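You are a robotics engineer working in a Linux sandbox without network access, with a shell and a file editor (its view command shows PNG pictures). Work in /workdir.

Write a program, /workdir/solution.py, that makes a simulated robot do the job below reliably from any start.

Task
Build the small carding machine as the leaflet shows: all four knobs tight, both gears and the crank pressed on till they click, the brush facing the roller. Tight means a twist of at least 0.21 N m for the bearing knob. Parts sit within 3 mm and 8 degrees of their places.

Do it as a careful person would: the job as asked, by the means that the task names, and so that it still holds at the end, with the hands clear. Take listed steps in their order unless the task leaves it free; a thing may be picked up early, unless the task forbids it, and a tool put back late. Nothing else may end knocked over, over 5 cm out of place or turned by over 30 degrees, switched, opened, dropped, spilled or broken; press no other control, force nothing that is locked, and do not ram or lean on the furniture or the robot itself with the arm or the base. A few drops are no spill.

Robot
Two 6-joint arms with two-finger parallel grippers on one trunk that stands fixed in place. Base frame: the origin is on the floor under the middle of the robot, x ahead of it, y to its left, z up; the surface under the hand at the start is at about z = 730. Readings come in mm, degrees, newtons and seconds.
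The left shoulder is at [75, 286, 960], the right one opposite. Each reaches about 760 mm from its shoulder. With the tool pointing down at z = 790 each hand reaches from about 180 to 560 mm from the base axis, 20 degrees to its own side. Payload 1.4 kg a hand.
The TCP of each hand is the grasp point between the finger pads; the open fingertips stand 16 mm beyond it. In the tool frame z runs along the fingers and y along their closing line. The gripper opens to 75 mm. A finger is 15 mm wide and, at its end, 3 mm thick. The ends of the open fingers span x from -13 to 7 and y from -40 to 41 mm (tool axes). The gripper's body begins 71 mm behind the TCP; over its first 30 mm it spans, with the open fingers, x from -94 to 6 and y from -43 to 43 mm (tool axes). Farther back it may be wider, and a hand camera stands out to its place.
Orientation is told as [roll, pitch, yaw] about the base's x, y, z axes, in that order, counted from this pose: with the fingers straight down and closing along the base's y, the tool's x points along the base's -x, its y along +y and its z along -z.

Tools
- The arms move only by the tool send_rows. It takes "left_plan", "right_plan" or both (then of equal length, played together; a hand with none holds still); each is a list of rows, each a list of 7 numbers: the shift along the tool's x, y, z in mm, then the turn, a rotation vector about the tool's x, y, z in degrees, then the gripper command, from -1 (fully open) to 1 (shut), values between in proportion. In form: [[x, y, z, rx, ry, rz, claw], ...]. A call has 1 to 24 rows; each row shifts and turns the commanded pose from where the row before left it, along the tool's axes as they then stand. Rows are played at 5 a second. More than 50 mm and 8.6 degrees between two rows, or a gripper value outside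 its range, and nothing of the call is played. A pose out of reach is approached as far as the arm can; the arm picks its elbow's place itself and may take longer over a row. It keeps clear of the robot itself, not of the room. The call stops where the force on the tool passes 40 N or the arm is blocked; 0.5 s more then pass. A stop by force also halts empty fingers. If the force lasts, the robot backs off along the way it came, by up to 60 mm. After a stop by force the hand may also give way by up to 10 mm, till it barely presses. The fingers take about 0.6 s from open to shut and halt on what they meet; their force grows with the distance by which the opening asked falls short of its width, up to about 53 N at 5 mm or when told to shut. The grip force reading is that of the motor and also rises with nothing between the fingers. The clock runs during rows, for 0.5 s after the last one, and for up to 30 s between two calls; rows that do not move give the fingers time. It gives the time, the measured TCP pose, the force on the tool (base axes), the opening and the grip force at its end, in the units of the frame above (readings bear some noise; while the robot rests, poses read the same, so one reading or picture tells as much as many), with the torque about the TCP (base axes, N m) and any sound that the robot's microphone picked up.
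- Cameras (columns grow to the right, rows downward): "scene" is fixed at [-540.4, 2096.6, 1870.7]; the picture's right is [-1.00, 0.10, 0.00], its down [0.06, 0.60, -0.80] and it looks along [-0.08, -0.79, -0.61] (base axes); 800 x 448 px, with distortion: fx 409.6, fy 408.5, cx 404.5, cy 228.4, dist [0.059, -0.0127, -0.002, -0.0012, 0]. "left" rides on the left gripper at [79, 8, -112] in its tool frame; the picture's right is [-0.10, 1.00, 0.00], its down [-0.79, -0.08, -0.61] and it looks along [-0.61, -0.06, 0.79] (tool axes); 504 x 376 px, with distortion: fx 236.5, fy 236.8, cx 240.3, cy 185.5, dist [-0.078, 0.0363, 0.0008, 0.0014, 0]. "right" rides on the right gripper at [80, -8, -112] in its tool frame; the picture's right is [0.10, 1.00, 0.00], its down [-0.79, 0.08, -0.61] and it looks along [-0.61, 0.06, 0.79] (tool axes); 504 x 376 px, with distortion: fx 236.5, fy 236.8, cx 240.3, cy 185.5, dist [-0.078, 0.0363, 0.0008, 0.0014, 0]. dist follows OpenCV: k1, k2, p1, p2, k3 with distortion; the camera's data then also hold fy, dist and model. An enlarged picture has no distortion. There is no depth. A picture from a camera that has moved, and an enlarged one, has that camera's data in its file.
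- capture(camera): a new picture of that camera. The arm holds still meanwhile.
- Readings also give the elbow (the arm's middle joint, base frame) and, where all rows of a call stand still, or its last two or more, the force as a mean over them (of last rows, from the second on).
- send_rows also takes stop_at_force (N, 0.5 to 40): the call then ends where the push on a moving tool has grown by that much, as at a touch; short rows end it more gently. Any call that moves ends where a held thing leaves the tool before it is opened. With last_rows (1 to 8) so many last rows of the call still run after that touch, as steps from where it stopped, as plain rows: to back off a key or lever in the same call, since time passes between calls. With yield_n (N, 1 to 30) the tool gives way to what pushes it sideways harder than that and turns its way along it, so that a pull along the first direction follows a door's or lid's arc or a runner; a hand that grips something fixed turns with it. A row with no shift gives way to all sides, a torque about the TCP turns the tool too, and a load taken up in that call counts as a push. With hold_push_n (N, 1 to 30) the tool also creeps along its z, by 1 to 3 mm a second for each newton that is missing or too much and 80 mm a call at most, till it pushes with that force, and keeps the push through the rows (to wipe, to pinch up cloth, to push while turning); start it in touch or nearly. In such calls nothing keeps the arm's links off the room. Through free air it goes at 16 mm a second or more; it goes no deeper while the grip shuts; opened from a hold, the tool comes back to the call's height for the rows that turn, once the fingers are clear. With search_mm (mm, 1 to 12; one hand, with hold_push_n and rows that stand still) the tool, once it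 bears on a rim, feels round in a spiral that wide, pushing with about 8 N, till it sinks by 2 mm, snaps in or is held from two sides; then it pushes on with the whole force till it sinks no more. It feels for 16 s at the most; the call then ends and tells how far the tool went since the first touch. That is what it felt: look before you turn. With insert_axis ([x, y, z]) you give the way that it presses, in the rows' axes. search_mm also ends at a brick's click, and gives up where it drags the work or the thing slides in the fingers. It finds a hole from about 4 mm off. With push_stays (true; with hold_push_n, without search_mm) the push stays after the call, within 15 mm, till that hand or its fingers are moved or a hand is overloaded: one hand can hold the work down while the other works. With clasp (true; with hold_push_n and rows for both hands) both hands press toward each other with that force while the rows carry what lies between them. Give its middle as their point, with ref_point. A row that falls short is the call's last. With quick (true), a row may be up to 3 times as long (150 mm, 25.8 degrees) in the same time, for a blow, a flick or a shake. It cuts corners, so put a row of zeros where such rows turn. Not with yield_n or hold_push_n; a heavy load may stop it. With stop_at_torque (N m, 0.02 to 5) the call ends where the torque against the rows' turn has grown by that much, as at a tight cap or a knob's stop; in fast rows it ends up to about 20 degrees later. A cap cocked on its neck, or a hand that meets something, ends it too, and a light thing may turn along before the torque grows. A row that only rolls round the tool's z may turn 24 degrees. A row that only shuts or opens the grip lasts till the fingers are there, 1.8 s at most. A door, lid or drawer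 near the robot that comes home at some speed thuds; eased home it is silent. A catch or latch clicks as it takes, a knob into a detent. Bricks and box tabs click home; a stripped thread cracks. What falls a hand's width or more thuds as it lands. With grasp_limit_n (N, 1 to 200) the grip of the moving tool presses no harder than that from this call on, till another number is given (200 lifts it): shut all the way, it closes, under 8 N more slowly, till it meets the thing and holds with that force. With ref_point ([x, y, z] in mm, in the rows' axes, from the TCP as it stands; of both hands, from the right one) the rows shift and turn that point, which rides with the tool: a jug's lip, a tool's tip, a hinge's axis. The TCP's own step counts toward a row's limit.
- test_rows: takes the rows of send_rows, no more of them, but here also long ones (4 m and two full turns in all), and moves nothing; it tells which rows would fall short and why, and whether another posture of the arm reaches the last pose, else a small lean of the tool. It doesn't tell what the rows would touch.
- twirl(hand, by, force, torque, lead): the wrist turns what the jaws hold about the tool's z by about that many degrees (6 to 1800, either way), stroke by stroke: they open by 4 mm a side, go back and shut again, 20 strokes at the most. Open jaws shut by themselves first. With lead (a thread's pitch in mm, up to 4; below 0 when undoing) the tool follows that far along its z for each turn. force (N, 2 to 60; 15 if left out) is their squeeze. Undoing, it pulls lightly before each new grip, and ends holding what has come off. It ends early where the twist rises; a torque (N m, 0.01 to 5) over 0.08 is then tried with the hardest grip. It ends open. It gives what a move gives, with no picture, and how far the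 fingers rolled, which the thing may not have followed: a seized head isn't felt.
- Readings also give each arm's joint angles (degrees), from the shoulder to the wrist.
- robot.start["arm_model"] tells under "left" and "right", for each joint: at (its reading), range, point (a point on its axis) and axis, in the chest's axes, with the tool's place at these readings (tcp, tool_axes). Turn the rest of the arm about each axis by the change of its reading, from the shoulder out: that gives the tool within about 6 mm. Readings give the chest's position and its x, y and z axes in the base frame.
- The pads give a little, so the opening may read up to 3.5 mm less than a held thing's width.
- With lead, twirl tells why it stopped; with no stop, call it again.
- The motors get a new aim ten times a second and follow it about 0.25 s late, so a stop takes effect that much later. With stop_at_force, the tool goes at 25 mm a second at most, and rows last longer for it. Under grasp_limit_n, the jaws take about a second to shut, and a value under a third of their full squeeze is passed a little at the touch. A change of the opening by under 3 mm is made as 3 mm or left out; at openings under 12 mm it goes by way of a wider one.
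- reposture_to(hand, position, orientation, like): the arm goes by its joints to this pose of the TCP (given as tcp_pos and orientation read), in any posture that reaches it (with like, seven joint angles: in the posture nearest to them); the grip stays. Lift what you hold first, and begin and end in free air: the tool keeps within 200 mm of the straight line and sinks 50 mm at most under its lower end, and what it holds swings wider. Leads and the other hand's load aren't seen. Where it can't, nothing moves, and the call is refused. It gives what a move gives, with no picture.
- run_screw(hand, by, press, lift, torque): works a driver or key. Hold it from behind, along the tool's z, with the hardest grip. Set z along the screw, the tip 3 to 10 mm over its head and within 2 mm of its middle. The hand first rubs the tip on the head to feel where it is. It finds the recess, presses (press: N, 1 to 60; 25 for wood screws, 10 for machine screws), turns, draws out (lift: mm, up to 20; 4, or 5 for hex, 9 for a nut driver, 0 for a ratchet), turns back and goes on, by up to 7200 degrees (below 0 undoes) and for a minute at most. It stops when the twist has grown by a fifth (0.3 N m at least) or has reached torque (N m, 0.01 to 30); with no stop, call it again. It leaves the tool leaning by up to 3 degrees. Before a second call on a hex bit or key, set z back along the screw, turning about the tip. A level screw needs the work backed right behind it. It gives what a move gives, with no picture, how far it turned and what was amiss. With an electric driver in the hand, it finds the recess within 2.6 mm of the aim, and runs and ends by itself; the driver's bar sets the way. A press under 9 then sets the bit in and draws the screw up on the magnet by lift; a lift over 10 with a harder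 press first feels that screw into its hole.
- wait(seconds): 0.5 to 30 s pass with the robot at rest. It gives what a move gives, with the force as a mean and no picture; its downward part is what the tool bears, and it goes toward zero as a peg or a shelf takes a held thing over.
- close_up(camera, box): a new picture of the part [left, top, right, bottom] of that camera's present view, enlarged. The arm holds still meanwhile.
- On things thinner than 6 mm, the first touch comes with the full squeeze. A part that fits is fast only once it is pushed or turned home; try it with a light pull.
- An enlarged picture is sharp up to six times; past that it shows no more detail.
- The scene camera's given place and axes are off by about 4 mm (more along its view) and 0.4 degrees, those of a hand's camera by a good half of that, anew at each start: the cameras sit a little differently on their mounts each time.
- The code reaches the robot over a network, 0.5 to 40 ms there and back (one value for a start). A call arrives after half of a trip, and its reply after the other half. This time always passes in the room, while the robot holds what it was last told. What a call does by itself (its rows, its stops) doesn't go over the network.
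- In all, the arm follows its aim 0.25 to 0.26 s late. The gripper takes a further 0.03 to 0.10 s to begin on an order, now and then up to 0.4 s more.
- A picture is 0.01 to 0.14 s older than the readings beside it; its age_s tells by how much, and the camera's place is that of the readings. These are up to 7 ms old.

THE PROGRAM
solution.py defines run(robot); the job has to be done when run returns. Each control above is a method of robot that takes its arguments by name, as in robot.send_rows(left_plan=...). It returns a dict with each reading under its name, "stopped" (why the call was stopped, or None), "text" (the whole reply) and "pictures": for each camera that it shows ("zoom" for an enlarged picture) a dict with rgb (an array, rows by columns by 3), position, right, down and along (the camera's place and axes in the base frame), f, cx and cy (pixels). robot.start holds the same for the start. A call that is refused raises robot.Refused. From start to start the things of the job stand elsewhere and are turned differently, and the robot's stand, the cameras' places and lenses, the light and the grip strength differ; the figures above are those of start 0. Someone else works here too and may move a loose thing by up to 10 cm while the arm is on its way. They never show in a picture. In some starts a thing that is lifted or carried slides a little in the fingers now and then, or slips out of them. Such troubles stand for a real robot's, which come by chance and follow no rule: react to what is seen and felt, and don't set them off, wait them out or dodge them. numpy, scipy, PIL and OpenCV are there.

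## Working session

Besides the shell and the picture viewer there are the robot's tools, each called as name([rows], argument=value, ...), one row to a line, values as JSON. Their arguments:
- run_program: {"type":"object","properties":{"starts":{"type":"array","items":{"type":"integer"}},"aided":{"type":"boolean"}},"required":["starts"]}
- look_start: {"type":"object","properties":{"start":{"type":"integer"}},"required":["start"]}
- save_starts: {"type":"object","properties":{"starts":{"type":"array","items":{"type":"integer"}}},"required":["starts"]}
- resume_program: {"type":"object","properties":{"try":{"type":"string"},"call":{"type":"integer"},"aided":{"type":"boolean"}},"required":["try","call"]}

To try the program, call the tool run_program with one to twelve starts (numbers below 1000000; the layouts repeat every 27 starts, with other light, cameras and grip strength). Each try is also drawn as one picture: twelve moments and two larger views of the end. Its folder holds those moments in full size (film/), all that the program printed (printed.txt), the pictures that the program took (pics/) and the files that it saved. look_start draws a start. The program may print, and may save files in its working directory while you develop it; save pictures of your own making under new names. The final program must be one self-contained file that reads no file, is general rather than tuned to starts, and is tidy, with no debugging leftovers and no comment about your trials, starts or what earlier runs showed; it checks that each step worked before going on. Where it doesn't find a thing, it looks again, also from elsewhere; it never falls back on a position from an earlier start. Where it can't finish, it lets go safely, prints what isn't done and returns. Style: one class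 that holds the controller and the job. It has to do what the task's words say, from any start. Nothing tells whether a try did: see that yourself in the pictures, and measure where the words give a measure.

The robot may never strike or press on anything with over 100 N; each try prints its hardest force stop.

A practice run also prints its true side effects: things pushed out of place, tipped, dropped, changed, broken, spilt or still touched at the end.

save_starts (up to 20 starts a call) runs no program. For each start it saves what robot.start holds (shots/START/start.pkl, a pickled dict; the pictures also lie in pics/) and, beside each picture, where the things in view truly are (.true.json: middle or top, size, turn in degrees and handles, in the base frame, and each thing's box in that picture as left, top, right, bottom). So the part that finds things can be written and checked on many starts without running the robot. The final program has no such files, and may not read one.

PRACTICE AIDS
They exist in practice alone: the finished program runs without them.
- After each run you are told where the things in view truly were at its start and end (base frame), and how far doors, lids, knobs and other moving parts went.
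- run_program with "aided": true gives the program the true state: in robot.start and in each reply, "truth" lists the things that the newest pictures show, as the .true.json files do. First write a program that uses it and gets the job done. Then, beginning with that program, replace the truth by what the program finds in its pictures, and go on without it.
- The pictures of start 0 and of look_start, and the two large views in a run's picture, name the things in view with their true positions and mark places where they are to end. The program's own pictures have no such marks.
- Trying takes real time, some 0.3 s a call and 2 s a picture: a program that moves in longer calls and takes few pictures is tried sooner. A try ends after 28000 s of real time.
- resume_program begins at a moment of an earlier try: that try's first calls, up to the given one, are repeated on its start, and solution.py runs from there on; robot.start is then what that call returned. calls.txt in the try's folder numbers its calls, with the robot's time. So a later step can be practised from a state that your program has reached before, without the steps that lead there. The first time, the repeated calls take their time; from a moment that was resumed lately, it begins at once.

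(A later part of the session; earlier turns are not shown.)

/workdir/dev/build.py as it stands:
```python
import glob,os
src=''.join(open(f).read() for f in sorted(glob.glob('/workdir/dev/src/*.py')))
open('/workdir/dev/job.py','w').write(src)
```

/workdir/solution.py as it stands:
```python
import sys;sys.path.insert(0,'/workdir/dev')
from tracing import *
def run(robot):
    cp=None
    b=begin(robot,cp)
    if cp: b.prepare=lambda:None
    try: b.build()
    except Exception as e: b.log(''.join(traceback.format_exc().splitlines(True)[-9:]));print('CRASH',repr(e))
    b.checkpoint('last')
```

```bash
cd /workdir; ls dev/src; wc -l dev/src/*; cat full.sh mk.sh v.sh
```

```text
a_geometry.py
b_shapes.py
c_kit.py
c_kit2.py
d_state.py
e_vision.py
f_finding.py
g_motion.py
h_planning.py
i_handling.py
i_screwing.py
i_tpress.py
i_udrag.py
j_job.py
   204 dev/src/a_geometry.py
   188 dev/src/b_shapes.py
   145 dev/src/c_kit.py
   111 dev/src/c_kit2.py
   186 dev/src/d_state.py
   302 dev/src/e_vision.py
   264 dev/src/f_finding.py
   387 dev/src/g_motion.py
   156 dev/src/h_planning.py
   342 dev/src/i_handling.py
    68 dev/src/i_screwing.py
    78 dev/src/i_tpress.py
    96 dev/src/i_udrag.py
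   142 dev/src/j_job.py
  2669 total
#!/bin/bash
# whole job, traced; with RUN CP it goes on from a checkpoint
python3 /workdir/dev/build.py
if [ -z "$1" ]; then CP=None; else CP="'$(ls -d /workdir/runs/$1*|tail -1)/cp_$2.pkl'"; grep "CHECKPOINT ${2//_/ }\$" $(ls -d /workdir/runs/$1*|tail -1)/log.txt|tail -1; ls -d /workdir/runs/$1*|tail -1; fi
cat > /workdir/solution.py <<EOT
import sys;sys.path.insert(0,'/workdir/dev')
from tracing import *
def run(robot):
    cp=$CP
    b=begin(robot,cp)
    if cp: b.prepare=lambda:None
    try: b.build()
    except Exception as e: b.log(''.join(traceback.format_exc().splitlines(True)[-9:]));print('CRASH',repr(e))
    b.checkpoint('last')
EOT
#!/bin/bash
# usage: mk.sh RUN CPNAME LASTSEAT [extra code file]
python3 /workdir/dev/build.py
if [ "$1" = new ]; then CP=None; else CP="'$(ls -d /workdir/runs/$1*|tail -1)/cp_$2.pkl'"; grep "CHECKPOINT ${2//_/ }\$" $(ls -d /workdir/runs/$1*|tail -1)/log.txt; ls -d /workdir/runs/$1*|tail -1; fi
cat > /workdir/solution.py <<EOT
import sys;sys.path.insert(0,'/workdir/dev')
from tracing import *
def run(robot):
    cp=$CP
    b=begin(robot,cp)
    try:
        if not cp: b.prepare()
        for p in b.seats[:$3]:
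            if p.part is None: b.mount(p)
        b.checkpoint('end')
$( [ -n "$4" ] && sed 's/^/        /' $4 )
    except Exception as e: b.log(repr(e) if isinstance(e,Trouble) else ''.join(traceback.format_exc().splitlines(True)[-7:]));b.checkpoint('last')
EOT
#!/bin/bash
# v.sh RUN FROM TO
sed -n "$2,$3p" /workdir/runs/$1/log.txt | grep -v "CHECKPOINT\|real \|offset short" | sed -E 's/ cam (\[[^]]*\] ?)+//; s/  +\|/ |/g; s/  +/ /g; s/\[0.0 0.0 0.0 0.0 0.0 0.0\]//g' | cut -c1-${4:-140}
```

```bash
cd /workdir; cat dev/src/i_handling.py
```

```text
    # ------------------------------------------------------------ handling a part

    def views_of(self, thing, hands, spots=()):
        """From each camera, a view of a thing with its surroundings and enlarged ones of the spots it can see."""
        T, views = self.where(thing), []
        for hand in hands:
            views.append(self.snap(hand, carry(T, thing.model.centre + (thing.model.extent + 25) * CUBE)))
            for spot in spots:
                pixel = self.project(views[-1], carry(inverse(self.camera(hand)), [spot]))
                if length(thing.model.extent) > 40 and self.in_view(views[-1], pixel)[0]:
                    views.insert(0, self.snap(hand, spot + 20 * CUBE))
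        return views

    def holds(self, hand, width, lean=0):
        return max(width - 7.5, 0.35 * width) < self.opening(hand) < width + 3 + abs(lean) / 2

    def watch(self, thing, hands, spots=()):
        """Measure anew how a held part sits in the fingers, and how it stands to what is round it.

        How far a small part is from the hand's own camera is only taken from the other one.
        """
        hand = thing.parent
        if not self.holds(hand, self.arms[hand].width):
            raise Trouble(f'the {thing.kind} has left the fingers')
        views = self.views_of(thing, hands, spots)
        aside = sum(line.worth.sum() for line in self.gather([v for v in views if v.hand != hand], [thing], 5))
        blind = unit(self.arms[hand].mount[:3, 3] - 10 * Z) * (aside < 10 and length(thing.model.extent) < 40)
        if not self.confirm(thing, views, SLIP, pivot=10 * Z, blind=blind):
            raise Trouble(f'the {thing.kind} is not seen in the fingers')

    def grasp(self, thing, hold):
        """Take a part from the other hand, or take it up from where it lies."""
        hand, giver = hold.hand, thing.parent if isinstance(thing.parent, str) else None
        arm, spot, planned = self.arms[hand], [10 * Z], self.where(thing)
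        lean = 0 if giver else LEANS[self.lean_costs(hand, thing, hold.tool[None], np.array([hold.width]), LEANS).argmin()]
        tool, wide = askew(hold.tool, lean), hold.width + SPARE + abs(lean) / 3
        self.ready(hand, wide)
        self.travel(hand, self.joints_for(hand, planned @ tool @ pose(-BACK_OFF * Z))[0])
        for back in (BACK_OFF, 0):
            self.settle(hand, self.where(thing) @ tool @ pose(-back * Z), spot, 1 + back / 10)
            if giver:
                self.watch(thing, SIDE)
            elif back:
                seen = self.confirm(thing, self.views_of(thing, [hand]), [2, 2, 0.5, 1, 1, 1])
                if not seen or length(difference(planned, self.where(thing))) > 12:
                    thing.checked, thing.left_at = False, None
                    raise Trouble(f'the {thing.kind} is not where it was')
            else:
                self.loosen(thing, [0.5] * 6)
                self.absorb(self.views_of(thing, [hand]))
        self.settle(hand, self.where(thing) @ tool, spot, 1.0)
        self.fingers(hand, 0, GENTLE if abs(lean) > 8 and 'roller' in thing.kind else FIRM)
        if not self.holds(hand, hold.width, lean):
            self.fingers(hand, wide)
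            self.back_off(hand)
            thing.checked = False
            raise Trouble(f'the grip on the {thing.kind} missed')
        way, held = self.way_out(thing), inverse(self.where(hand)) @ self.where(thing) @ hold.tool
        squared = pose(held[:3, 3] * [1, 0, 1], turning(np.degrees(np.cross(held[:3, 1], Y))) @ held[:3, :3])
        self.believe(thing, hand, squared @ inverse(hold.tool), [0.1] * 6)
        self.loosen(thing, [0.5, 0.4, 0.5 + abs(lean) / 5, 0.8, 1, 0.8], 10 * Z)
        arm.load, arm.width, thing.left_at = thing, hold.width, None
        if giver:
            self.arms[giver].load = None
            self.fingers(giver, self.arms[giver].width + SPARE)
            self.back_off(giver)
        else:
            self.draw_out(thing, way + abs(lean) / 3 * Z)
        self.watch(thing, SIDE if giver else [hand])

    def draw_out(self, thing, way):
        """Shift a part that was just gripped along way, and then hold it firmly. If it does not come, it is put back."""
        hand = thing.parent
        start = self.where(hand)
        self.glide(hand, shifted(start, way), 5)
        if (shifted(start, way) - self.where(hand))[:3, 3] @ unit(way) > 18 + 4 * WEIGHTS[thing.kind]:
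            self.glide(hand, start, 5)
            self.release(thing, self.bench)
            thing.checked = False
            raise Trouble(f'the {thing.kind} is stuck')
        if self.arms[hand].squeeze != FIRM:
            self.fingers(hand, 0)
            self.loosen(thing, [3, 2, 3, 6, 9, 3], 10 * Z)

    def back_off(self, hand):
        self.glide(hand, self.where(hand) @ pose(-BACK_OFF * Z))

    def release(self, thing, parent):
        """Open the fingers and draw the hand back; the part then rides on parent."""
        hand = thing.parent
        self.believe(thing, parent, inverse(self.where(parent)) @ self.where(thing), [1, 1, 2, 2, 2, 1])
        self.arms[hand].load, thing.left_at = None, (parent, thing.local)
        self.fingers(hand, self.arms[hand].width + SPARE)
        self.back_off(hand)

    def free_spots(self, model, sides, keep_off):
        """Poses at which a part can lie flat with room round it, also off the (model, pose) pairs in keep_off."""
        bench, set_down, count = self.where(self.bench), self.heights(), 6000
        R = spin(2, self.random.uniform(0, 360, count)) @ sides[self.random.integers(len(sides), size=count)]
        places = carry(bench, self.random.uniform([-160, -540, 0], [160, 640, 0], (count, 3)))
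        poses = set_down(model, pose(places, R) @ pose(-model.centre), np.zeros(count, int))
        x, y, _ = np.abs(np.moveaxis(carry(inverse(bench) @ poses, model.cloud[::3]), -1, 0))
        poses = poses[(x < 162).all(1) & ((y < 437).all(1) | (y > 440).all(1))]
        for shift in [0 * X, *spin(2, np.arange(0, 360, 45)) @ (20 * X)]:
            poses = poses[set_down(model, shifted(poses, shift), np.ones(len(poses), int))[:, 2, 3] < poses[:, 2, 3] + 1]
        return poses[self.room_off(model, poses, keep_off) > 26]

    @staticmethod
    def room_off(model, poses, keep_off):
        """How far a part at each of some poses stays from all the (model, pose) pairs in keep_off."""
        gaps = np.full(len(poses), np.inf)
        for other, T in keep_off:
            points = carry(inverse(T) @ poses, model.cloud[::3])
            gaps = np.minimum(gaps, distance(other, points.reshape(-1, 3)).reshape(points.shape[:2]).min(1))
        return gaps

    def vacate(self, keep_off):
        """Lay aside the loose parts that are in the way of the (model, pose) pairs in keep_off."""
        for thing in self.loose_parts():
            if self.room_off(thing.model, self.where(thing)[None], keep_off)[0] < 14 and not self.relocate(thing, keep_off):
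                self.uncover(thing, keep_off)
                self.relocate(thing, keep_off)

    def loose_parts(self):
        return [t for t in self.things if t.kind in LOOSE and t.parent is self.bench and not t.lost]

    def put_down(self, thing, sides=None, keep_off=()):
        """Lay a held part on a free spot in easy reach, on one of the given sides or else little turned."""
        hand = thing.parent
        if sides is None or not stands(thing.model, sides).all():
            sides = Rotation.create_group('O').as_matrix()
            sides = sides[np.argsort(-(sides[:, 2] @ self.where(thing)[2, :3]) - 0.9 * stands(thing.model, sides))[:12]]
        poses = self.free_spots(thing.model, sides, keep_off)
        tools = poses @ inverse(thing.local)
        for grace in (-3, 0, 3):
            costs = self.hold_costs(hand, tools, np.full(len(tools), self.arms[hand].width), 40 * Z, [thing], grace)
            if np.isfinite(costs).any():
                break
        else:
            raise Trouble(f'there is no free spot for the {thing.kind}')
        costs += 25 * np.exp(-self.gaps(carry(poses, thing.model.cloud), 0.0, [thing, self.bench], 50.0) / 10)
        costs += 10 * ~stands(thing.model, poses[:, :3, :3]) + 3 * (1 - poses[:, 2, 2]) + np.abs(poses[:, 0, 3] - 420) / 40
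        costs += length(difference(tools, self.where(hand)[None])) / 150
        costs += 4 * (self.room_off(thing.model, poses, [(FORECOURT, self.where(self.frame))]) < 14)
        goal = poses[costs.argmin()]
        self.travel(hand, self.joints_for(hand, shifted(goal, 25 * Z) @ inverse(thing.local))[0])
        self.watch(thing, [hand])
        with contextlib.suppress(Trouble):
            self.settle(hand, shifted(goal, 14 * Z) @ inverse(thing.local), carry(thing.local, [thing.model.centre]), 2.5)
        self.glide(hand, shifted(goal, -2 * Z) @ inverse(thing.local), 3)
        self.release(thing, self.bench)
        thing.checked = False
        self.make_sure(thing)

    def relocate(self, thing, keep_off=()):
        """Take a part up with the easiest grip, if there is any, and lay it down elsewhere on the same side."""
        self.make_sure(thing)
        grips, starts, side = GRIPS[thing.kind], self.start_costs(thing), self.where(thing)[None, :3, :3]
        hand = min(SIDE, key=lambda hand: (grips.cost + starts[hand]).min())
        best = (grips.cost + starts[hand]).argmin()
        if np.isinf(starts[hand][best]):
            return False
        self.grasp(thing, SimpleNamespace(hand=hand, tool=grips.tool[best], width=grips.width[best]))
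        self.put_down(thing, side, keep_off)
        return True

    def uncover(self, thing, keep_off=()):
        """Make room for the fingers round a part by laying aside the loose parts that keep them from it."""
        T = self.where(thing)
        near = sorted((t for t in self.loose_parts() if t is not thing), key=lambda t: self.gap_between(t, thing))
        for count in range(1, min(len(near), 3) + 1):
            if any(np.isfinite(costs).any() for costs in self.start_costs(thing, near[:count]).values()):
                moved = [self.relocate(t, [(ELBOW_ROOM, pose(T[:3, 3])), (thing.model, T), *keep_off]) for t in near[:count]]
                if any(moved):
                    return
        thing.checked = False
        raise Trouble(f'the {thing.kind} is out of reach')

    def gap_between(self, thing, other):
        return self.room_off(thing.model, self.where(thing)[None], [(other.model, self.where(other))])[0]

    def hand_over(self, thing, hold):
        """Pass a part to the other hand in the given grip, if there is a place where the hands can meet for that."""
        giver, taker, options = thing.parent, hold.hand, []
        poses, own = self.meeting_poses(thing, 12000), inverse(thing.local)
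        cost = (self.meeting_costs(giver, poses, own[None]) + self.meeting_costs(taker, poses, hold.tool[None]))[:, 0]
        cost += np.maximum(self.where(self.bench)[0, 3] - 150 - poses[:, 0, 3], 0) / 25
        for k in np.argsort(cost)[:min(np.isfinite(cost).sum(), 60)]:
            q = self.joints_for(giver, poses[k] @ own)[0]
            taking = self.joints_for(taker, poses[k] @ hold.tool @ pose(np.outer([0, -BACK_OFF], Z)))[0]
            centres, radii = self.arm_shape(giver, q)
            room = min(self.clearance(giver, q[None], with_load=True)[0], self.clearance(taker, taking).min(),
                       self.arms_gap(*self.arm_shape(taker, taking), centres[radii > 20], radii[radii > 20]).min() + 10)
            if room > 25:
                centres, radii = self.read_shape(giver, q)
                seeming = self.arms_gap(*self.read_shape(taker, taking), centres[radii > 9], radii[radii > 9]).min()
                options.append((cost[k] + max(12 - seeming, 0) / 2, q))
                if seeming > 12:
                    break
        if options:
            self.rest(taker)
            self.travel(giver, min(options, key=lambda option: option[0])[1])
            self.grasp(thing, hold)

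    def fetch(self, thing, place):
        """Get a part into a hand, in a grip with which it can be put on its seat."""
        grips, ends = GRIPS[thing.kind], self.end_costs(thing, place)
        if all(np.isinf(costs).all() for costs in ends.values()):
            raise Trouble(f'the place of the {place.name} is out of reach')
        if isinstance(thing.parent, str):
            self.watch(thing, [thing.parent])
        for _ in range(8):
            hand = thing.parent
            if not isinstance(hand, str):
                self.make_sure(thing)
                holds = self.plan(thing, self.start_costs(thing), ends)
                if holds:
                    self.grasp(thing, holds[0])
                elif not self.relocate(thing):
                    self.uncover(thing)
                continue
            turned = grips.turns @ inverse(thing.local)
            costs = self.seat_costs(hand, thing, place, turned, np.full(len(turned), self.arms[hand].width), 2)
            ends['held'] = costs.min()
            holds = self.plan(thing, {side: np.full(len(grips.cost), np.inf) for side in SIDE}, ends)
            if len(holds) == 1:
                thing.local = inverse(turned[costs.argmin()])
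                return
            if holds:
                self.hand_over(thing, holds[1])
            else:
                self.put_down(thing)
        raise Trouble(f'there is no good grip on the {thing.kind}')

    def post_watcher(self, thing, spots, way):
        """Bring the free hand's camera to where it sees the spots from another side. Gives the cameras to use."""
        hand = thing.parent
        points = (spots[:, None] + 9 * CUBE).reshape(-1, 3)
        sight = unit(points.mean(0) - self.camera(hand)[:3, 3])
        for q in self.viewpoints(OTHER[hand], points, (230, 300, 380, 470), [self.frame], [sight, -Z], way)[:4]:
            with contextlib.suppress(Trouble):
                self.go_to(OTHER[hand], q)
                return list(SIDE)
        return [hand]

    def engage(self, thing, place):
        """Line a held part up with its seat and feel it in by a few millimetres. Gives the cameras that see it."""
        hand, way = thing.parent, self.where(self.frame)[:3, :3] @ place.way
        bite = min(place.entry - place.rest + 2, 9)

        def tool(short):
            return self.target(place, short) @ inverse(thing.local)

        def spots():
            return carry(self.target(place, place.entry), place.spots)

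        self.travel(hand, self.joints_for(hand, tool(place.entry + place.hover))[0])
        hands = self.post_watcher(thing, np.r_[spots(), carry(self.where(thing), place.spots)], way)
        self.watch(thing, hands)
        if self.frame.support < 0.42 and not self.frame.checked:
            raise Trouble('the frame is not where it was')
        for _ in range(5):
            if place.hover > HOVER:
                self.settle(hand, tool(place.entry + place.hover - 4), carry(thing.local, place.spots), 1.8, way)
                self.watch(thing, hands)
                self.settle(hand, tool(place.entry + place.hover - 8), carry(thing.local, place.spots), 1.2, way)
            self.settle(hand, tool(place.entry + 8), carry(thing.local, place.spots), 1.8, way)
            self.watch(thing, hands, spots())
            self.settle(hand, tool(place.entry + 1), carry(thing.local, place.spots), 0.8, way, (4.5, 2))
            bottom = tool(place.entry - bite)
            self.glide(hand, bottom, 2.5)
            for radius in (1.5, 3):
                if (self.where(hand) - bottom)[:3, 3] @ way > bite - 4.5:
                    self.stir(hand, tool(place.entry - 2), way, radius, spots().mean(0), FEEL)
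                    self.glide(hand, bottom, 2.5)
            self.watch(thing, hands)
            short, aside = self.offset(thing, place)
            if short.max() < place.entry - 2.5 and aside.max() < 2.5:
                return hands
            self.glide(hand, tool(place.entry + place.hover))
        raise Trouble(f'the {thing.kind} does not go in')

    def stir(self, hand, goal, way, radius, point, force):
        """Circle about a pose in a spiral that opens and closes again, bearing lightly against way at a point."""
        across, rows = unit(np.cross(way, [0.1, 1, 0.1])), np.arange(20)[:, None]
        angle, size = rows * 2 * np.pi / 6.5, radius * np.interp(rows, (0, 7, 15, 19), (0.4, 1, 1, 0))
        self.trace(hand, shifted(goal, size * (np.cos(angle) * across + np.sin(angle) * np.cross(way, across))),
                   np.interp(rows, (0, 2, 17, 19), (0.3, 1, 1, 0)) * self.effort(hand, -force * way, point))

    def set_on(self, thing, place):
        """Put a held part on its seat and let go."""
        hand = thing.parent
        hands = self.engage(thing, place)
        way = self.where(self.frame)[:3, :3] @ place.way
        bottom = self.target(place, place.rest - 2) @ inverse(thing.local)
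        self.glide(hand, bottom, 4)
        if (self.where(hand) - bottom)[:3, 3] @ way > 5 or place.axle is not None:
            self.stir(hand, bottom, way, 1.2, carry(self.where(thing), place.spots).mean(0), 2 * FEEL)
        self.release(thing, self.frame)
        self.loosen(self.frame, BUDGE / 2)
        self.frame.checked = False
        return hands

    def review(self, thing, place, hands):
        """See whether a part that was let go stayed where the fingers left it or settled on its seat.

        Unless the cameras of hands both show it there, closer views from two new sides decide.
        """
        views = self.views_of(thing, hands)
        thing.lost = True
        self.absorb(views)
        left = self.where(thing)
        short = 0 if place.axle is None else self.offset(thing, place)[0][0]
        doubt = [1, 1, 1.5, 2, 2, 1] if place.axle is None else [1, 1, 1.5, 4, 6, 2]
        for closer in (False, True):
            views = self.look_twice(thing, carry(left, thing.model.cloud), []) if closer else views
            trials = [self.try_pose(thing, T, views, doubt) for T in (left, self.target(place, short))]
            best = max(trials, key=lambda trial: trial.evidence)
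            self.restore(best.state)
            upright = self.is_upright(thing, best, views)
            seated = best.support > LIKELY and upright and self.is_on(thing, place)
            if seated and best.parallax > 0.35:
                return
        if not upright:
            thing.left_at = None
        if not seated:
            thing.checked = False
            raise Trouble(f'the {place.name} is not seen to sit right')

    def is_upright(self, thing, trial, views):
        """Whether a part that could also stand on its seat upside down is seen to be the right way up."""
        if thing.kind == 'block':
            return self.notch_evidence(thing, trial.pose, views) > 4
        return thing.kind != 'brush' or self.best_guise(thing, trial, views) is trial

    def is_on(self, thing, place):
        """Whether a part sits on its seat, or far enough on it to be screwed or pressed home."""
        short, aside = self.offset(thing, place)
        allowed = place.entry - 3 if place.rest else 2.6
        return not isinstance(thing.parent, str) and np.abs(short).max() < allowed and aside.max() < 2.5
```

```bash
cd /workdir; cat dev/src/j_job.py; cat dev/src/f_finding.py
```

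```text
    # ------------------------------------------------------------ the job

    def prepare(self):
        """Find the board, turning the arms to other sides if need be, and then the parts on it."""
        swings = [25, 50, 5]
        while not self.find_bench([self.snap(hand) for hand in SIDE]):
            if not swings:
                raise Trouble('the board is not to be seen')
            swing = swings.pop(0)
            for hand in SIDE:
                with contextlib.suppress(Trouble):
                    self.go_to(hand, self.rest_joints(hand) + swing * np.eye(6)[0])
        for kind in LOOSE:
            self.add_thing(kind, self.bench, np.eye(4), np.ones(6))
        for hand in SIDE:
            self.rest(hand)
        self.survey()

    def choose(self, place):
        """The part that is in a hand or on the seat already, or else the one that is most easily brought there."""
        parts = [t for t in self.named(place.kind) if not any(t is other.part for other in self.seats)]
        if any(t.lost for t in parts):
            self.survey()
        parts = [t for t in parts if not t.lost]
        if not parts:
            raise Trouble(f'no {place.kind} is to be seen')
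        for thing in sorted(parts, key=lambda t: not isinstance(t.parent, str)):
            if len(parts) == 1 or isinstance(thing.parent, str) or length(self.offset(thing, place)).max() < 70:
                return thing
        ends, grips = self.end_costs(parts[0], place), GRIPS[place.kind]
        return min(parts, key=lambda t: min((grips.cost + cost + np.minimum(ends[hand], 30)).min()
                                            for hand, cost in self.start_costs(t).items()))

    def mount(self, place):
        """Fill one seat of the leaflet, starting over after each trouble."""
        self.clicked = False
        for attempt in range(TRIES):
            self.whim = 2 * attempt * unit(self.random.normal(size=3))
            try:
                if attempt:
                    self.recover(attempt % 3 == 0)
                return self.fit_part(place)
            except Trouble as trouble:
                print(f'{place.name}: {trouble}')
        raise Trouble(f'the {place.name} could not be fitted')

    def fit_part(self, place):
        for arm in self.arms.values():
            if arm.load and arm.load.kind != place.kind:
                self.put_down(arm.load)
        self.stage(place)
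        if place.axle is not None and not any(arm.load for arm in self.arms.values()):
            self.vacate([(FORECOURT, self.where(self.frame))])
        thing = self.choose(place)
        self.make_sure(thing)
        if not isinstance(thing.parent, str) and length(self.offset(thing, place)).max() < 7 and not self.is_on(thing, place):
            with contextlib.suppress(Trouble):
                self.review(thing, place, [])
        if not self.is_on(thing, place):
            self.fetch(thing, place)
            self.review(thing, place, self.set_on(thing, place))
        if place.kind == 'knob':
            self.screw(thing, place)
        if place.axle is not None and not self.clicked:
            self.press(thing, place)
        self.fasten(thing, place)

    def fasten(self, thing, place):
        """Count a part as mounted: from now on it rides on the frame, on its seat."""
        doubt = [0.9, 0.4, 0.2, 0.1, 0.1, 0.3] if 'roller' in place.kind else [0.4, 0.4, 0.2, 0.3, 0.3, 0.3]
        self.believe(thing, self.frame, inverse(self.where(self.frame)) @ self.target(place), doubt)
        place.part = thing

    def withdraw(self, hand):
        """Take a hand back, letting go of all but its load. A load that has gone is looked for below where it was."""
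        arm, thing = self.arms[hand], self.arms[hand].load
        if thing and not self.holds(hand, arm.width):
            arm.load, thing.lost, thing.checked = None, True, False
            below = self.heights()(thing.model, self.where(thing)[None], np.ones(1, int))[0]
            self.believe(thing, self.bench, inverse(self.where(self.bench)) @ below, np.ones(6))
        if not arm.load and arm.claw == 1:
            self.fingers(hand, self.opening(hand) + SPARE)
        self.rest(hand)

    def recover(self, afresh):
        """After a trouble, get the hands clear and look at what was near them; afresh, a held part is laid down too."""
        tools = np.array([self.where(hand)[:3, 3] for hand in SIDE])
        near = [t for t in self.loose_parts() if distance(t.model, carry(inverse(self.where(t)), tools)).min() < 80]
        for hand in SIDE:
            with contextlib.suppress(Trouble):
                self.withdraw(hand)
        self.find_frame()
        for thing in near:
            thing.checked = False
            self.make_sure(thing)
        for arm in self.arms.values():
            if arm.load and afresh:
                self.put_down(arm.load)

    def check(self):
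        """Look the machine over. A seat whose part only rests on it, and has gone, counts as empty again."""
        self.match(self.find_frame(), self.with_riders(self.frame))
        for place in self.seats:
            thing = place.part
            if place.kind in ('chute', 'pick', 'brush') and thing.mass > 10 and thing.support < 0.4:
                place.part, thing.checked = None, False
                self.make_sure(thing)
                if self.is_on(thing, place):
                    self.fasten(thing, place)

    def clear_away(self):
        """Lay down whatever is still held and take both hands back."""
        for hand, arm in self.arms.items():
            for _ in range(3):
                with contextlib.suppress(Trouble):
                    self.withdraw(hand)
                    if arm.load:
                        self.put_down(arm.load)
                        self.rest(hand)

    def build(self):
        """Work through the leaflet, and tell what came of it."""
        try:
            self.prepare()
            for _ in range(2):
                for place in self.seats:
                    if place.part is None:
                        self.mount(place)
                self.check()
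                if all(place.part for place in self.seats):
                    break
        except Trouble as trouble:
            print(f'Stopped: {trouble}.')
        self.clear_away()
        missing = [place.name for place in self.seats if place.part is None]
        print('Not done: ' + ', '.join(missing) if missing else 'The carding machine is built.')


def run(robot):
    CardingMachineBuilder(robot).build()

    # ------------------------------------------------------------ finding

    def surprise(self, view, without=()):
        """On a coarse raster: the depth of what is known, and how much better each stuff explains the colour."""
        tone = tones(cv2.resize(view.rgb, tuple(view.size // 4), interpolation=cv2.INTER_AREA))
        rows, columns = np.indices(tone.shape[:2])
        pixels = np.stack([columns, rows], -1).reshape(-1, 2) * 4 + 1.5
        camera = self.eye(view)
        rays = np.c_[(pixels - view.centre) / view.f, np.ones(len(pixels))] @ camera[:3, :3].T
        depth, expected = (v.reshape(rows.shape) for v in self.first_hits(camera[:3, 3], rays, without=without))
        likely = np.exp(-mismatch(tone[..., None, :], slice(None)) / 2) / STUFF_SPREAD.prod(2)
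        likely = likely.transpose(2, 3, 0, 1)
        likely = likely + 0.1 * likely[:, ::-1] + 0.5 * likely[STUFF['any']].max(0) + 0.2
        known = [likely[k].max(0) * cv2.dilate(np.uint8(expected == k), np.ones((3, 3))) for k in np.unique(expected)]
        ratio = np.clip(np.log(likely / np.max(known, 0)), -3, 3) * self.in_view(view, pixels).reshape(rows.shape)
        ratio = np.where((expected == STUFF['any']) & np.isfinite(depth), np.minimum(ratio, 0), ratio)
        return SimpleNamespace(view=view, camera=camera, rays=rays, depth=depth, ratio=ratio)

    def colour_score(self, model, poses, maps):
        """How well a model's skin at each pose explains colours that nothing known explains; 1 is a full view."""
        skin, score = model.skin, np.zeros(len(poses))
        shaded = (poses[:, 2, :3] @ skin.normal.T < 0.6).astype(int)
        for m in maps:
            relative = inverse(m.camera) @ poses
            middle = carry(relative, [model.centre])[:, 0]
            reach = m.view.size / 2 + (m.view.f * length(model.extent) / np.maximum(middle[:, 2:], 1))
            near = np.flatnonzero((np.abs(self.project(m.view, middle) - m.view.size / 2) < reach).all(1))
            point = carry(relative[near], skin.point)
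            cell = np.floor(self.project(m.view, point) / 4).astype(int)
            inside = ((cell >= 0) & (cell < m.view.size // 4)).all(-1) & (point[..., 2] > 20)
            column, row = np.moveaxis(cell * inside[..., None], -1, 0)
            facing = -(skin.normal @ np.swapaxes(relative[near, :3, :3], 1, 2) * unit(point)).sum(-1)
            shown = inside & (facing > 0) & (point[..., 2] < m.depth[row, column] + 8)
            score[near] += (m.ratio[skin.stuff, shaded[near], row, column] * facing * shown) @ skin.area
        return score / (0.75 * skin.area.sum())

    def heights(self):
        """A function that sets poses down on the bare bench or, where piled, on whatever is known to lie there."""
        bench = self.where(self.bench)
        x, y = grid(np.arange(-260, 400, 5.0), np.arange(-640, 700, 5.0))
        top = carry(bench, [1e5 * Z])[0]
        depth = self.first_hits(top, carry(bench, np.c_[x, y, 0 * x]) - top)[0]
        bare = np.where((np.abs(x) < 165) & (np.abs(y) < 440), 0.0, -9)
        levels = np.stack([bare, np.clip((1 - depth) * 1e5, -9, 140)]).reshape(2, 132, -1)
        levels[1] = cv2.erode(levels[1], np.ones((2, 2)))

        def set_down(model, poses, piled):
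            points = carry(inverse(bench) @ poses, model.hull[::len(model.hull) // 120 + 1])
            i, j = np.moveaxis(np.clip(np.rint((points[..., :2] + [260, 640]) / 5), 0, [131, 267]).astype(int), -1, 0)
            return shifted(poses, (levels[piled[:, None], i, j] - points[..., 2]).max(1)[:, None] * Z)
        return set_down

    def evolve(self, poses, tags, score, jitter, settle, apart):
        """Improve poses by random changes that shrink, keeping several distinct ones alive. Best first."""
        for scale in (1, 1, 0.8, 0.6, 0.45, 0.3, 0.2, 0.12, 0):
            poses = settle(poses, tags)
            merit, kept = score(poses), []
            order = np.argsort(-merit)
            while len(order) and len(kept) < 12 + 40 * scale:
                kept.append(order[0])
                order = order[length(difference(poses[order[:1]], poses[order]) / apart) > 1.1 - 0.6 * scale]
            parents = np.r_[kept, self.random.choice(kept, int(500 * (scale > 0)))].astype(int)
            change = self.random.normal(size=(len(parents), 6)) * jitter * scale * (np.arange(len(parents)) >= len(kept))[:, None]
            poses, tags = nudged(poses[parents], change), tags[parents]
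        return poses, merit[kept]

    def candidates(self, model, views, near=None):
        """Poses at which a thing that has come to rest might lie, by its colours, with their scores."""
        maps, set_down = [self.surprise(view) for view in views], self.heights()
        level = self.where(self.bench)[2, 3] + np.sort(model.extent)[0]
        common = np.bincount(model.skin.stuff, model.skin.area, len(STUFFS)) > 0.25 * model.skin.area.sum()
        seeds, weights = [], []
        for m in maps:
            ahead = np.minimum((level - m.camera[2, 3]) / np.minimum(m.rays[:, 2], -1e-3), m.depth.ravel())
            seeds.append(m.camera[:3, 3] + ahead[:, None] * m.rays)
            weights.append(np.maximum(cv2.blur(m.ratio[common].max((0, 1)), (2, 2)).ravel(), 0) ** 2 * (ahead / m.view.f) ** 2)
        seeds, weights = np.concatenate(seeds), np.concatenate(weights)
        spot = carry(inverse(self.where(self.bench)), seeds)
        weights = weights * (np.abs(spot[:, 0] - 40) < 260) * (np.abs(spot[:, 1]) < 620)
        weights *= 1 if near is None else np.exp(-(length(seeds - near) / 150) ** 2)
        if not weights.any():
            return [], []
        count, hull = 4000, ConvexHull(model.hull)
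        corners = model.hull[hull.simplices]
        area = length(np.cross(corners[:, 1] - corners[:, 0], corners[:, 2] - corners[:, 0]))
        down = hull.equations[self.random.choice(len(area), count, p=area / area.sum()), :3]
        R = spin(2, self.random.uniform(0, 360, count)) @ turning(
            unit(np.cross(down, -Z) + 1e-6 * X) * np.degrees(np.arccos(np.clip(-down[:, 2:], -1, 1))))
        R[::3] = Rotation.random(len(R[::3]), self.random).as_matrix()
        anchors = model.centre + 0.4 * model.extent * self.random.uniform(-1, 1, (count, 3))
        places = seeds[self.random.choice(len(seeds), count, p=weights / weights.sum())]
        poses, centred = pose(places + (R @ (model.centre - anchors)[..., None])[..., 0], R), pose(-model.centre)
        size = length(model.extent)
        tilt, yaw = np.minimum(12, 300 / size), np.minimum(25, 700 / size)
        found, merit = self.evolve(
            poses, (self.random.uniform(size=count) < 0.25).astype(int),
            lambda T: self.colour_score(model, T @ centred, maps) - 0.004 * (T[:, 2, 3] - level),
            np.array([3 + size / 12] * 3 + [tilt, tilt, yaw]),
            lambda T, piled: set_down(model, T @ centred, piled) @ inverse(centred), np.array([8 + size / 6] * 3 + [70] * 3))
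        return found @ centred, merit

    def try_pose(self, thing, T, views, doubt):
        """Fit a thing to views from a guess. Gives the evidence for it, its support and the state reached."""
        before = self.snapshot()
        self.believe(thing, thing.parent, inverse(self.where(thing.parent)) @ T, doubt)
        thing.support = thing.evidence = thing.parallax = 0.0
        self.match(views, self.with_riders(thing))
        trial = SimpleNamespace(evidence=thing.evidence + self.notch_evidence(thing, self.where(thing), views),
                                support=thing.support, parallax=thing.parallax, pose=self.where(thing), state=self.snapshot())
        self.restore(before)
        return trial

    def notch_evidence(self, thing, T, views):
        """How far the places where a bar at pose T has its notches stand out more than the plain wood beside them."""
        notches, total = thing.model.notches, 0.0
        for view in views if notches else ():
            camera = self.eye(view)
            points = carry(T, notches.point + np.array([0, -12, 12, -24, 24])[:, None, None] * Y)
            rays, seen = points[:3] - camera[:3, 3], carry(inverse(camera), points)
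            pixels = self.project(view, seen)
            free = self.first_hits(camera[:3, 3], rays.reshape(-1, 3), without=[thing])[0].reshape(3, -1) > 1
            shown = (free & self.in_view(view, pixels[:3])).all(0)
            facing = -(notches.normal @ T[:3, :3].T * unit(rays[0])).sum(1)
            smooth = cv2.GaussianBlur(view.rgb, (0, 0), 1)
            tone = tones(cv2.remap(smooth, np.float32(pixels), None, cv2.INTER_LINEAR)) * [1, 1.5, 1.5]
            contrast = length(tone[1:3] - tone[0]).min(0) - length(tone[3:] - tone[1:3]).min(0)
            weight = np.clip(facing * view.f / np.maximum(seen[0, :, 2], 1) - 0.25, 0, 1) * shown
            total += weight @ (np.clip(contrast / 0.12, 0, 1) - 0.25)
        return total

    def best_guise(self, thing, trial, views):
        """The best of a fit and of the fits of the thing's other guises at the same place, and by what margin."""
        pivot = thing.model.pivot
        others = [self.try_pose(thing, trial.pose @ pose(pivot, R) @ pose(-pivot), views, [1.5, 1.5, 1, 3, 3, 1])
                  for R in thing.model.guises[1:]]
        trials = [trial] + others
        merit = np.array([t.evidence + 0.5 * t.pose[2, 2] for t in trials])
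        if thing.left_at:
            upward = (self.where(thing.left_at[0]) @ thing.left_at[1])[2, :3]
            merit += [8 * (t.pose[2, :3] @ upward > 0.9) for t in trials]
        thing.margin = merit.max() - np.sort(np.r_[-np.inf, merit])[-2]
        return trials[merit.argmax()]

    def find(self, thing, views, near=None):
        """Search kept views for a loose thing: by its colours, where it was last, and where a hand left it."""
        model, tried, trials = thing.model, [], []
        guesses = [] if thing.lost else [(self.where(thing), 0.3)]
        if thing.left_at:
            guesses.append((self.where(thing.left_at[0]) @ thing.left_at[1], 0.3))
        thing.lost, thing.parent = True, self.bench
        poses, scores = self.candidates(model, views, near)
        for T, score in zip(poses, scores):
            if score > max(0.15, 0.4 * scores[0]) and len(tried) < 5 and all(
                    distance(model, carry(inverse(other) @ T, model.hull)).max() > 7 for other in tried):
                tried.append(T)
                guesses.append((T, score))
        for T, score in guesses:
            trial = self.try_pose(thing, T, views, [4, 4, 1.5, 7, 7, min(10, 400 / length(model.extent))])
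            trials += [(trial.evidence + 3 * score, trial)] if trial.support > FOUND else []
        best = self.best_guise(thing, max(trials, key=lambda item: item[0])[1], views) if trials else None
        thing.lost = best is None or best.support < FOUND or best.evidence < 1.5
        if not thing.lost:
            self.restore(best.state)
            self.loosen(thing, [1, 1, 0.5, 1, 1, 0.5])
            thing.support = best.support
        return not thing.lost

    def find_bench(self, views):
        """Find the board by its colours, then let its edges and those of the things on it set the arms right."""
        maps = [self.surprise(view) for view in views]
        marks = [(MODELS['bench'], np.eye(4), 4)] + [(t.model, t.local, 1) for t in (self.frame, self.named('large gear')[0])]
        x, y, yaw = grid(np.arange(300, 720, 40), np.arange(-320, 400, 40), np.arange(-24, 25, 8))
        poses, _ = self.evolve(pose(np.c_[x, y, 0 * x + BOARD_HEIGHT], spin(2, yaw)), 0 * x,
                               lambda T: sum(share * self.colour_score(m, T @ local, maps) for m, local, share in marks),
                               np.array([20, 20, 0, 0, 0, 3]), lambda T, _: T, np.array([40] * 3 + [8] * 3))
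        start = self.snapshot()
        for T in poses:
            self.bench.local = T
            for thing in self.things:
                thing.lost = False
            if all(self.match([view], self.things)[0] > LIKELY for view in views):
                return True
            self.restore(start)
        for thing in self.things:
            thing.lost = True
        return False

    def find_frame(self):
        """Look at the frame with both cameras and fit it anew, since it may have been moved. Gives the views."""
        frame, views = self.frame, []
        points = carry(self.where(frame), frame.model.centre + (frame.model.extent + [40, 0, 0]) * CUBE * [1, 1, 0.5])
        last, slide = self.where(frame), np.array([1, 1, 0, 0, 0, 0.35])
        for hand in 2 * self.hands_for(points):
            if len(views) < 2:
                self.believe(frame, self.bench, frame.local, 4 * slide)
                with contextlib.suppress(Trouble):
                    views.append(self.look_at(hand, points, (300, 380, 460), self.with_riders(frame), [v.sight for v in views]))
        if not views:
            raise Trouble('there is no place to see the frame from')
        maps = [self.surprise(view, without=self.with_riders(frame)) for view in views]
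        poses, _ = self.evolve(nudged(last, 40 * slide * self.random.normal(size=(600, 6))), np.zeros(600),
                               lambda T: self.colour_score(frame.model, T, maps), 10 * slide, lambda T, _: T,
                               np.array([15] * 3 + [6] * 3))
        trials = [self.try_pose(frame, T, views, 4 * slide + 0.03) for T in [last, self.where(frame), *poses[:4]]]
        self.restore(max(trials, key=lambda trial: trial.evidence).state)
        self.loosen(frame, BUDGE)
        frame.checked = True
        return views

    def hands_for(self, points):
        """The free hands, the one nearest to the points first."""
        return sorted((hand for hand in SIDE if not self.arms[hand].load),
                      key=lambda hand: length(points.mean(0) - SHOULDER * [1, SIDE[hand], 1]))

    def survey(self):
        """Look over the whole bench, each round from other sides, till nothing is missing."""
        x, y = grid([-115, -40, 40, 115], [-135, -45, 45, 135])
        tiles = [(a, side * b) for side in (1, -1) for a, b in ((-90, 130), (130, 130), (130, 390), (-90, 390))]
        views, sights = [], {tile: [] for tile in tiles}
        for _ in range(3):
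            for tile in tiles:
                points = carry(self.where(self.bench), np.c_[x + tile[0], y + tile[1], 0 * x + 10])
                for hand in self.hands_for(points):
                    with contextlib.suppress(Trouble):
                        views.append(self.look_at(hand, points, (330, 400, 480), unlike=sights[tile]))
                        sights[tile].append(views[-1].sight)
                        break
            for thing in self.things:
                if thing.lost:
                    thing.checked = False
                    self.find(thing, views)
            if not any(thing.lost for thing in self.things):
                return

    def look_twice(self, thing, cloud, views, wide=False):
        """Add views, from two new sides, of the points where a part is thought to lie or, if wide, of what is round them."""
        points, ranges = np.r_[cloud, cloud.mean(0) + 30 * CUBE], length(thing.model.extent) + np.array([150, 200, 270])
        if wide:
            points, ranges = np.r_[cloud.mean(0)[:2], self.where(self.bench)[2, 3] + 15] + 130 * CUBE * [1, 1, 0], (330, 400)
        for _ in range(2):
            views.append(self.look_at(self.hands_for(points)[0], points, ranges, [thing], [view.sight for view in views]))
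        return views

    def inspect(self, thing, views):
        """Look for a part from close by, then round that place, then on the whole bench."""
        cloud = carry(self.where(thing), thing.model.cloud)
        for wide in (False, True):
            if self.find(thing, self.look_twice(thing, cloud, views, wide), cloud.mean(0)):
                thing.checked = not wide and thing.margin > 8
                return
        self.survey()
        if thing.lost:
            raise Trouble(f'the {thing.kind} is not to be seen')

    def make_sure(self, thing):
        """Inspect a part till it has been seen from close by, and it is clear which way up it lies."""
        views = []
        for _ in range(3):
            if not thing.checked and not isinstance(thing.parent, str):
                self.inspect(thing, views)

    def named(self, kind):
        return [thing for thing in self.things if thing.kind == kind]
```

```bash
cd /workdir; for s in 108 116 126 113; do echo == $s; grep -n "TROUBLE\|CHECKPOINT" runs/063_start$s/log.txt | cut -c1-130 | awk '{printf "%s | ", $0} END{print ""}' | sed 's/CHECKPOINT/CP/g; s/  */ /g'; done
```

```text
== 108
28: 20 27 CP feed chute | 147: 164 257 CP far block | 185: 205 301 CP near block | 246: 295 420 CP large roller | 258: 309 441 TROUBLE stopped in row 19 (left hand): the held thing left the tool | 259: 309 441 CP t1 | 267: 316 455 CP large roller again | 321: 384 553 TROUBLE the large roller is not seen in the fingers | 322: 384 553 CP t2 | 329: 391 572 CP large roller again | 352: 421 602 CP small roller | 398: 489 678 CP far cap | 448: 553 755 CP near cap | 496: 614 829 CP far left washer | 582: 734 1003 CP near left washer | 617: 776 1056 CP far right washer | 658: 827 1116 CP near right washer | 691: 864 1159 CP far left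 knob | 775: 981 1392 CP far right knob | 799:1006 1432 TROUBLE the frame is not where it was | 800:1006 1432 CP t3 | 807:1013 1447 CP far right knob again | 887:1133 1685 CP near left knob | 967:1236 1904 CP near right knob | 1067:1365 2157 CP large gear | 1110:1433 2247 CP small gear | 1151:1493 2324 CP crank | 1173:1520 2364 TROUBLE stopped in row 1 (left hand): the held thing left the tool | 1174:1520 2364 CP t4 | 1182:1527 2381 CP crank again | 1248:1615 2517 CP pick | 1279:1654 2559 CP brush | 1321:1714 2646 TROUBLE the brush is not seen in the fingers | 1322:1714 2646 CP t5 | 1329:1721 2665 CP brush again | 1348:1741 2704 TROUBLE the brush is not seen in the fingers | 1349:1741 2704 CP t6 | 1356:1748 2723 CP brush again | 1375:1768 2762 TROUBLE the brush is not seen in the fingers | 1376:1768 2762 CP t7 | 1403:1794 2826 CP brush again | 1445:1848 2911 TROUBLE the brush is not seen in the fingers | 1446:1848 2911 CP t8 | 1453:1855 2931 CP brush again | 1468:1875 2964 TROUBLE the brush is not seen in the fingers | 1469:1875 2964 CP t9 | 1476:1882 2983 CP brush again | 1494:1904 3021 TROUBLE the brush is not seen in the fingers | 1495:1904 3021 CP t10 | 1496:1904 3021 TROUBLE the brush could not be fitted | 1497:1904 3021 CP t11 | 1512:1919 3059 CP last | 
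== 116
28: 20 26 CP feed chute | 180: 198 320 CP far block | 218: 241 369 CP near block | 255: 286 426 CP large roller | 267: 299 447 TROUBLE stopped in row 16 (left hand): the held thing left the tool | 268: 299 447 CP t1 | 276: 307 461 CP large roller again | 305: 335 518 TROUBLE the large roller is stuck | 306: 335 518 CP t2 | 313: 342 532 CP large roller again | 352: 403 600 CP small roller | 400: 480 688 CP far cap | 452: 546 774 CP near cap | 501: 619 860 CP far left washer | 565: 698 975 CP near left washer | 600: 733 1020 CP far right washer | 634: 771 1064 CP near right washer | 673: 825 1132 CP far left knob | 763: 943 1358 CP far right knob | 858:1074 1625 CP near left knob | 947:1202 1884 CP near right knob | 1047:1339 2160 CP large gear | 1088:1402 2240 CP small gear | 1129:1464 2319 CP crank | 1185:1555 2442 CP pick | 1218:1599 2493 CP brush | 1256:1656 2568 TROUBLE the brush is not seen in the fingers | 1257:1656 2568 CP t3 | 1264:1663 2587 CP brush again | 1279:1682 2620 TROUBLE the brush is not seen in the fingers | 1280:1682 2620 CP t4 | 1287:1689 2639 CP brush again | 1302:1712 2674 TROUBLE the brush is not seen in the fingers | 1303:1712 2674 CP t5 | 1352:1783 2810 TROUBLE the brush is not to be seen | 1353:1783 2810 CP t6 | 1360:1789 2830 CP brush again | 1395:1843 2930 CP brush again | 1424:1891 3011 TROUBLE the brush could not be fitted | 1425:1891 3011 CP t7 | 1428:1893 3023 CP last | 
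== 126
28: 20 31 CP feed chute | 147: 168 266 CP far block | 185: 211 313 CP near block | 223: 256 368 CP large roller | 258: 315 425 CP small roller | 304: 377 491 CP far cap | 355: 449 581 CP near cap | 403: 508 653 CP far left washer | 420: 528 682 TROUBLE there is no free spot for the knob | 421: 528 682 CP t1 | 433: 538 708 CP far left washer again | 435: 538 708 TROUBLE there is no free spot for the knob | 436: 538 708 CP t2 | 448: 547 736 CP far left washer again | 450: 547 736 TROUBLE there is no free spot for the knob | 451: 547 736 CP t3 | 463: 556 763 TROUBLE there is no free spot for the knob | 464: 556 763 CP t4 | 476: 565 790 CP far left washer again | 478: 565 790 TROUBLE there is no free spot for the knob | 479: 565 790 CP t5 | 491: 574 816 CP far left washer again | 493: 574 816 TROUBLE there is no free spot for the knob | 494: 574 816 CP t6 | 495: 574 816 TROUBLE the far left washer could not be fitted | 496: 574 816 CP t7 | 499: 574 816 TROUBLE there is no free spot for the knob | 500: 574 816 CP t8 | 502: 574 816 TROUBLE there is no free spot for the knob | 503: 574 816 CP t9 | 505: 574 816 TROUBLE there is no free spot for the knob | 506: 574 816 CP t10 | 508: 575 826 CP last | 
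== 113
47: 55 126 CP feed chute | 216: 259 449 CP far block | 280: 353 593 CP near block | 315: 409 706 CP near block again | 350: 463 811 CP near block again | 385: 517 916 CP near block again | 420: 571 1015 CP near block again | 455: 625 1110 CP near block again | 485: 673 1186 TROUBLE the near block could not be fitted | 486: 673 1186 CP t1 | 489: 675 1199 CP last | 
```

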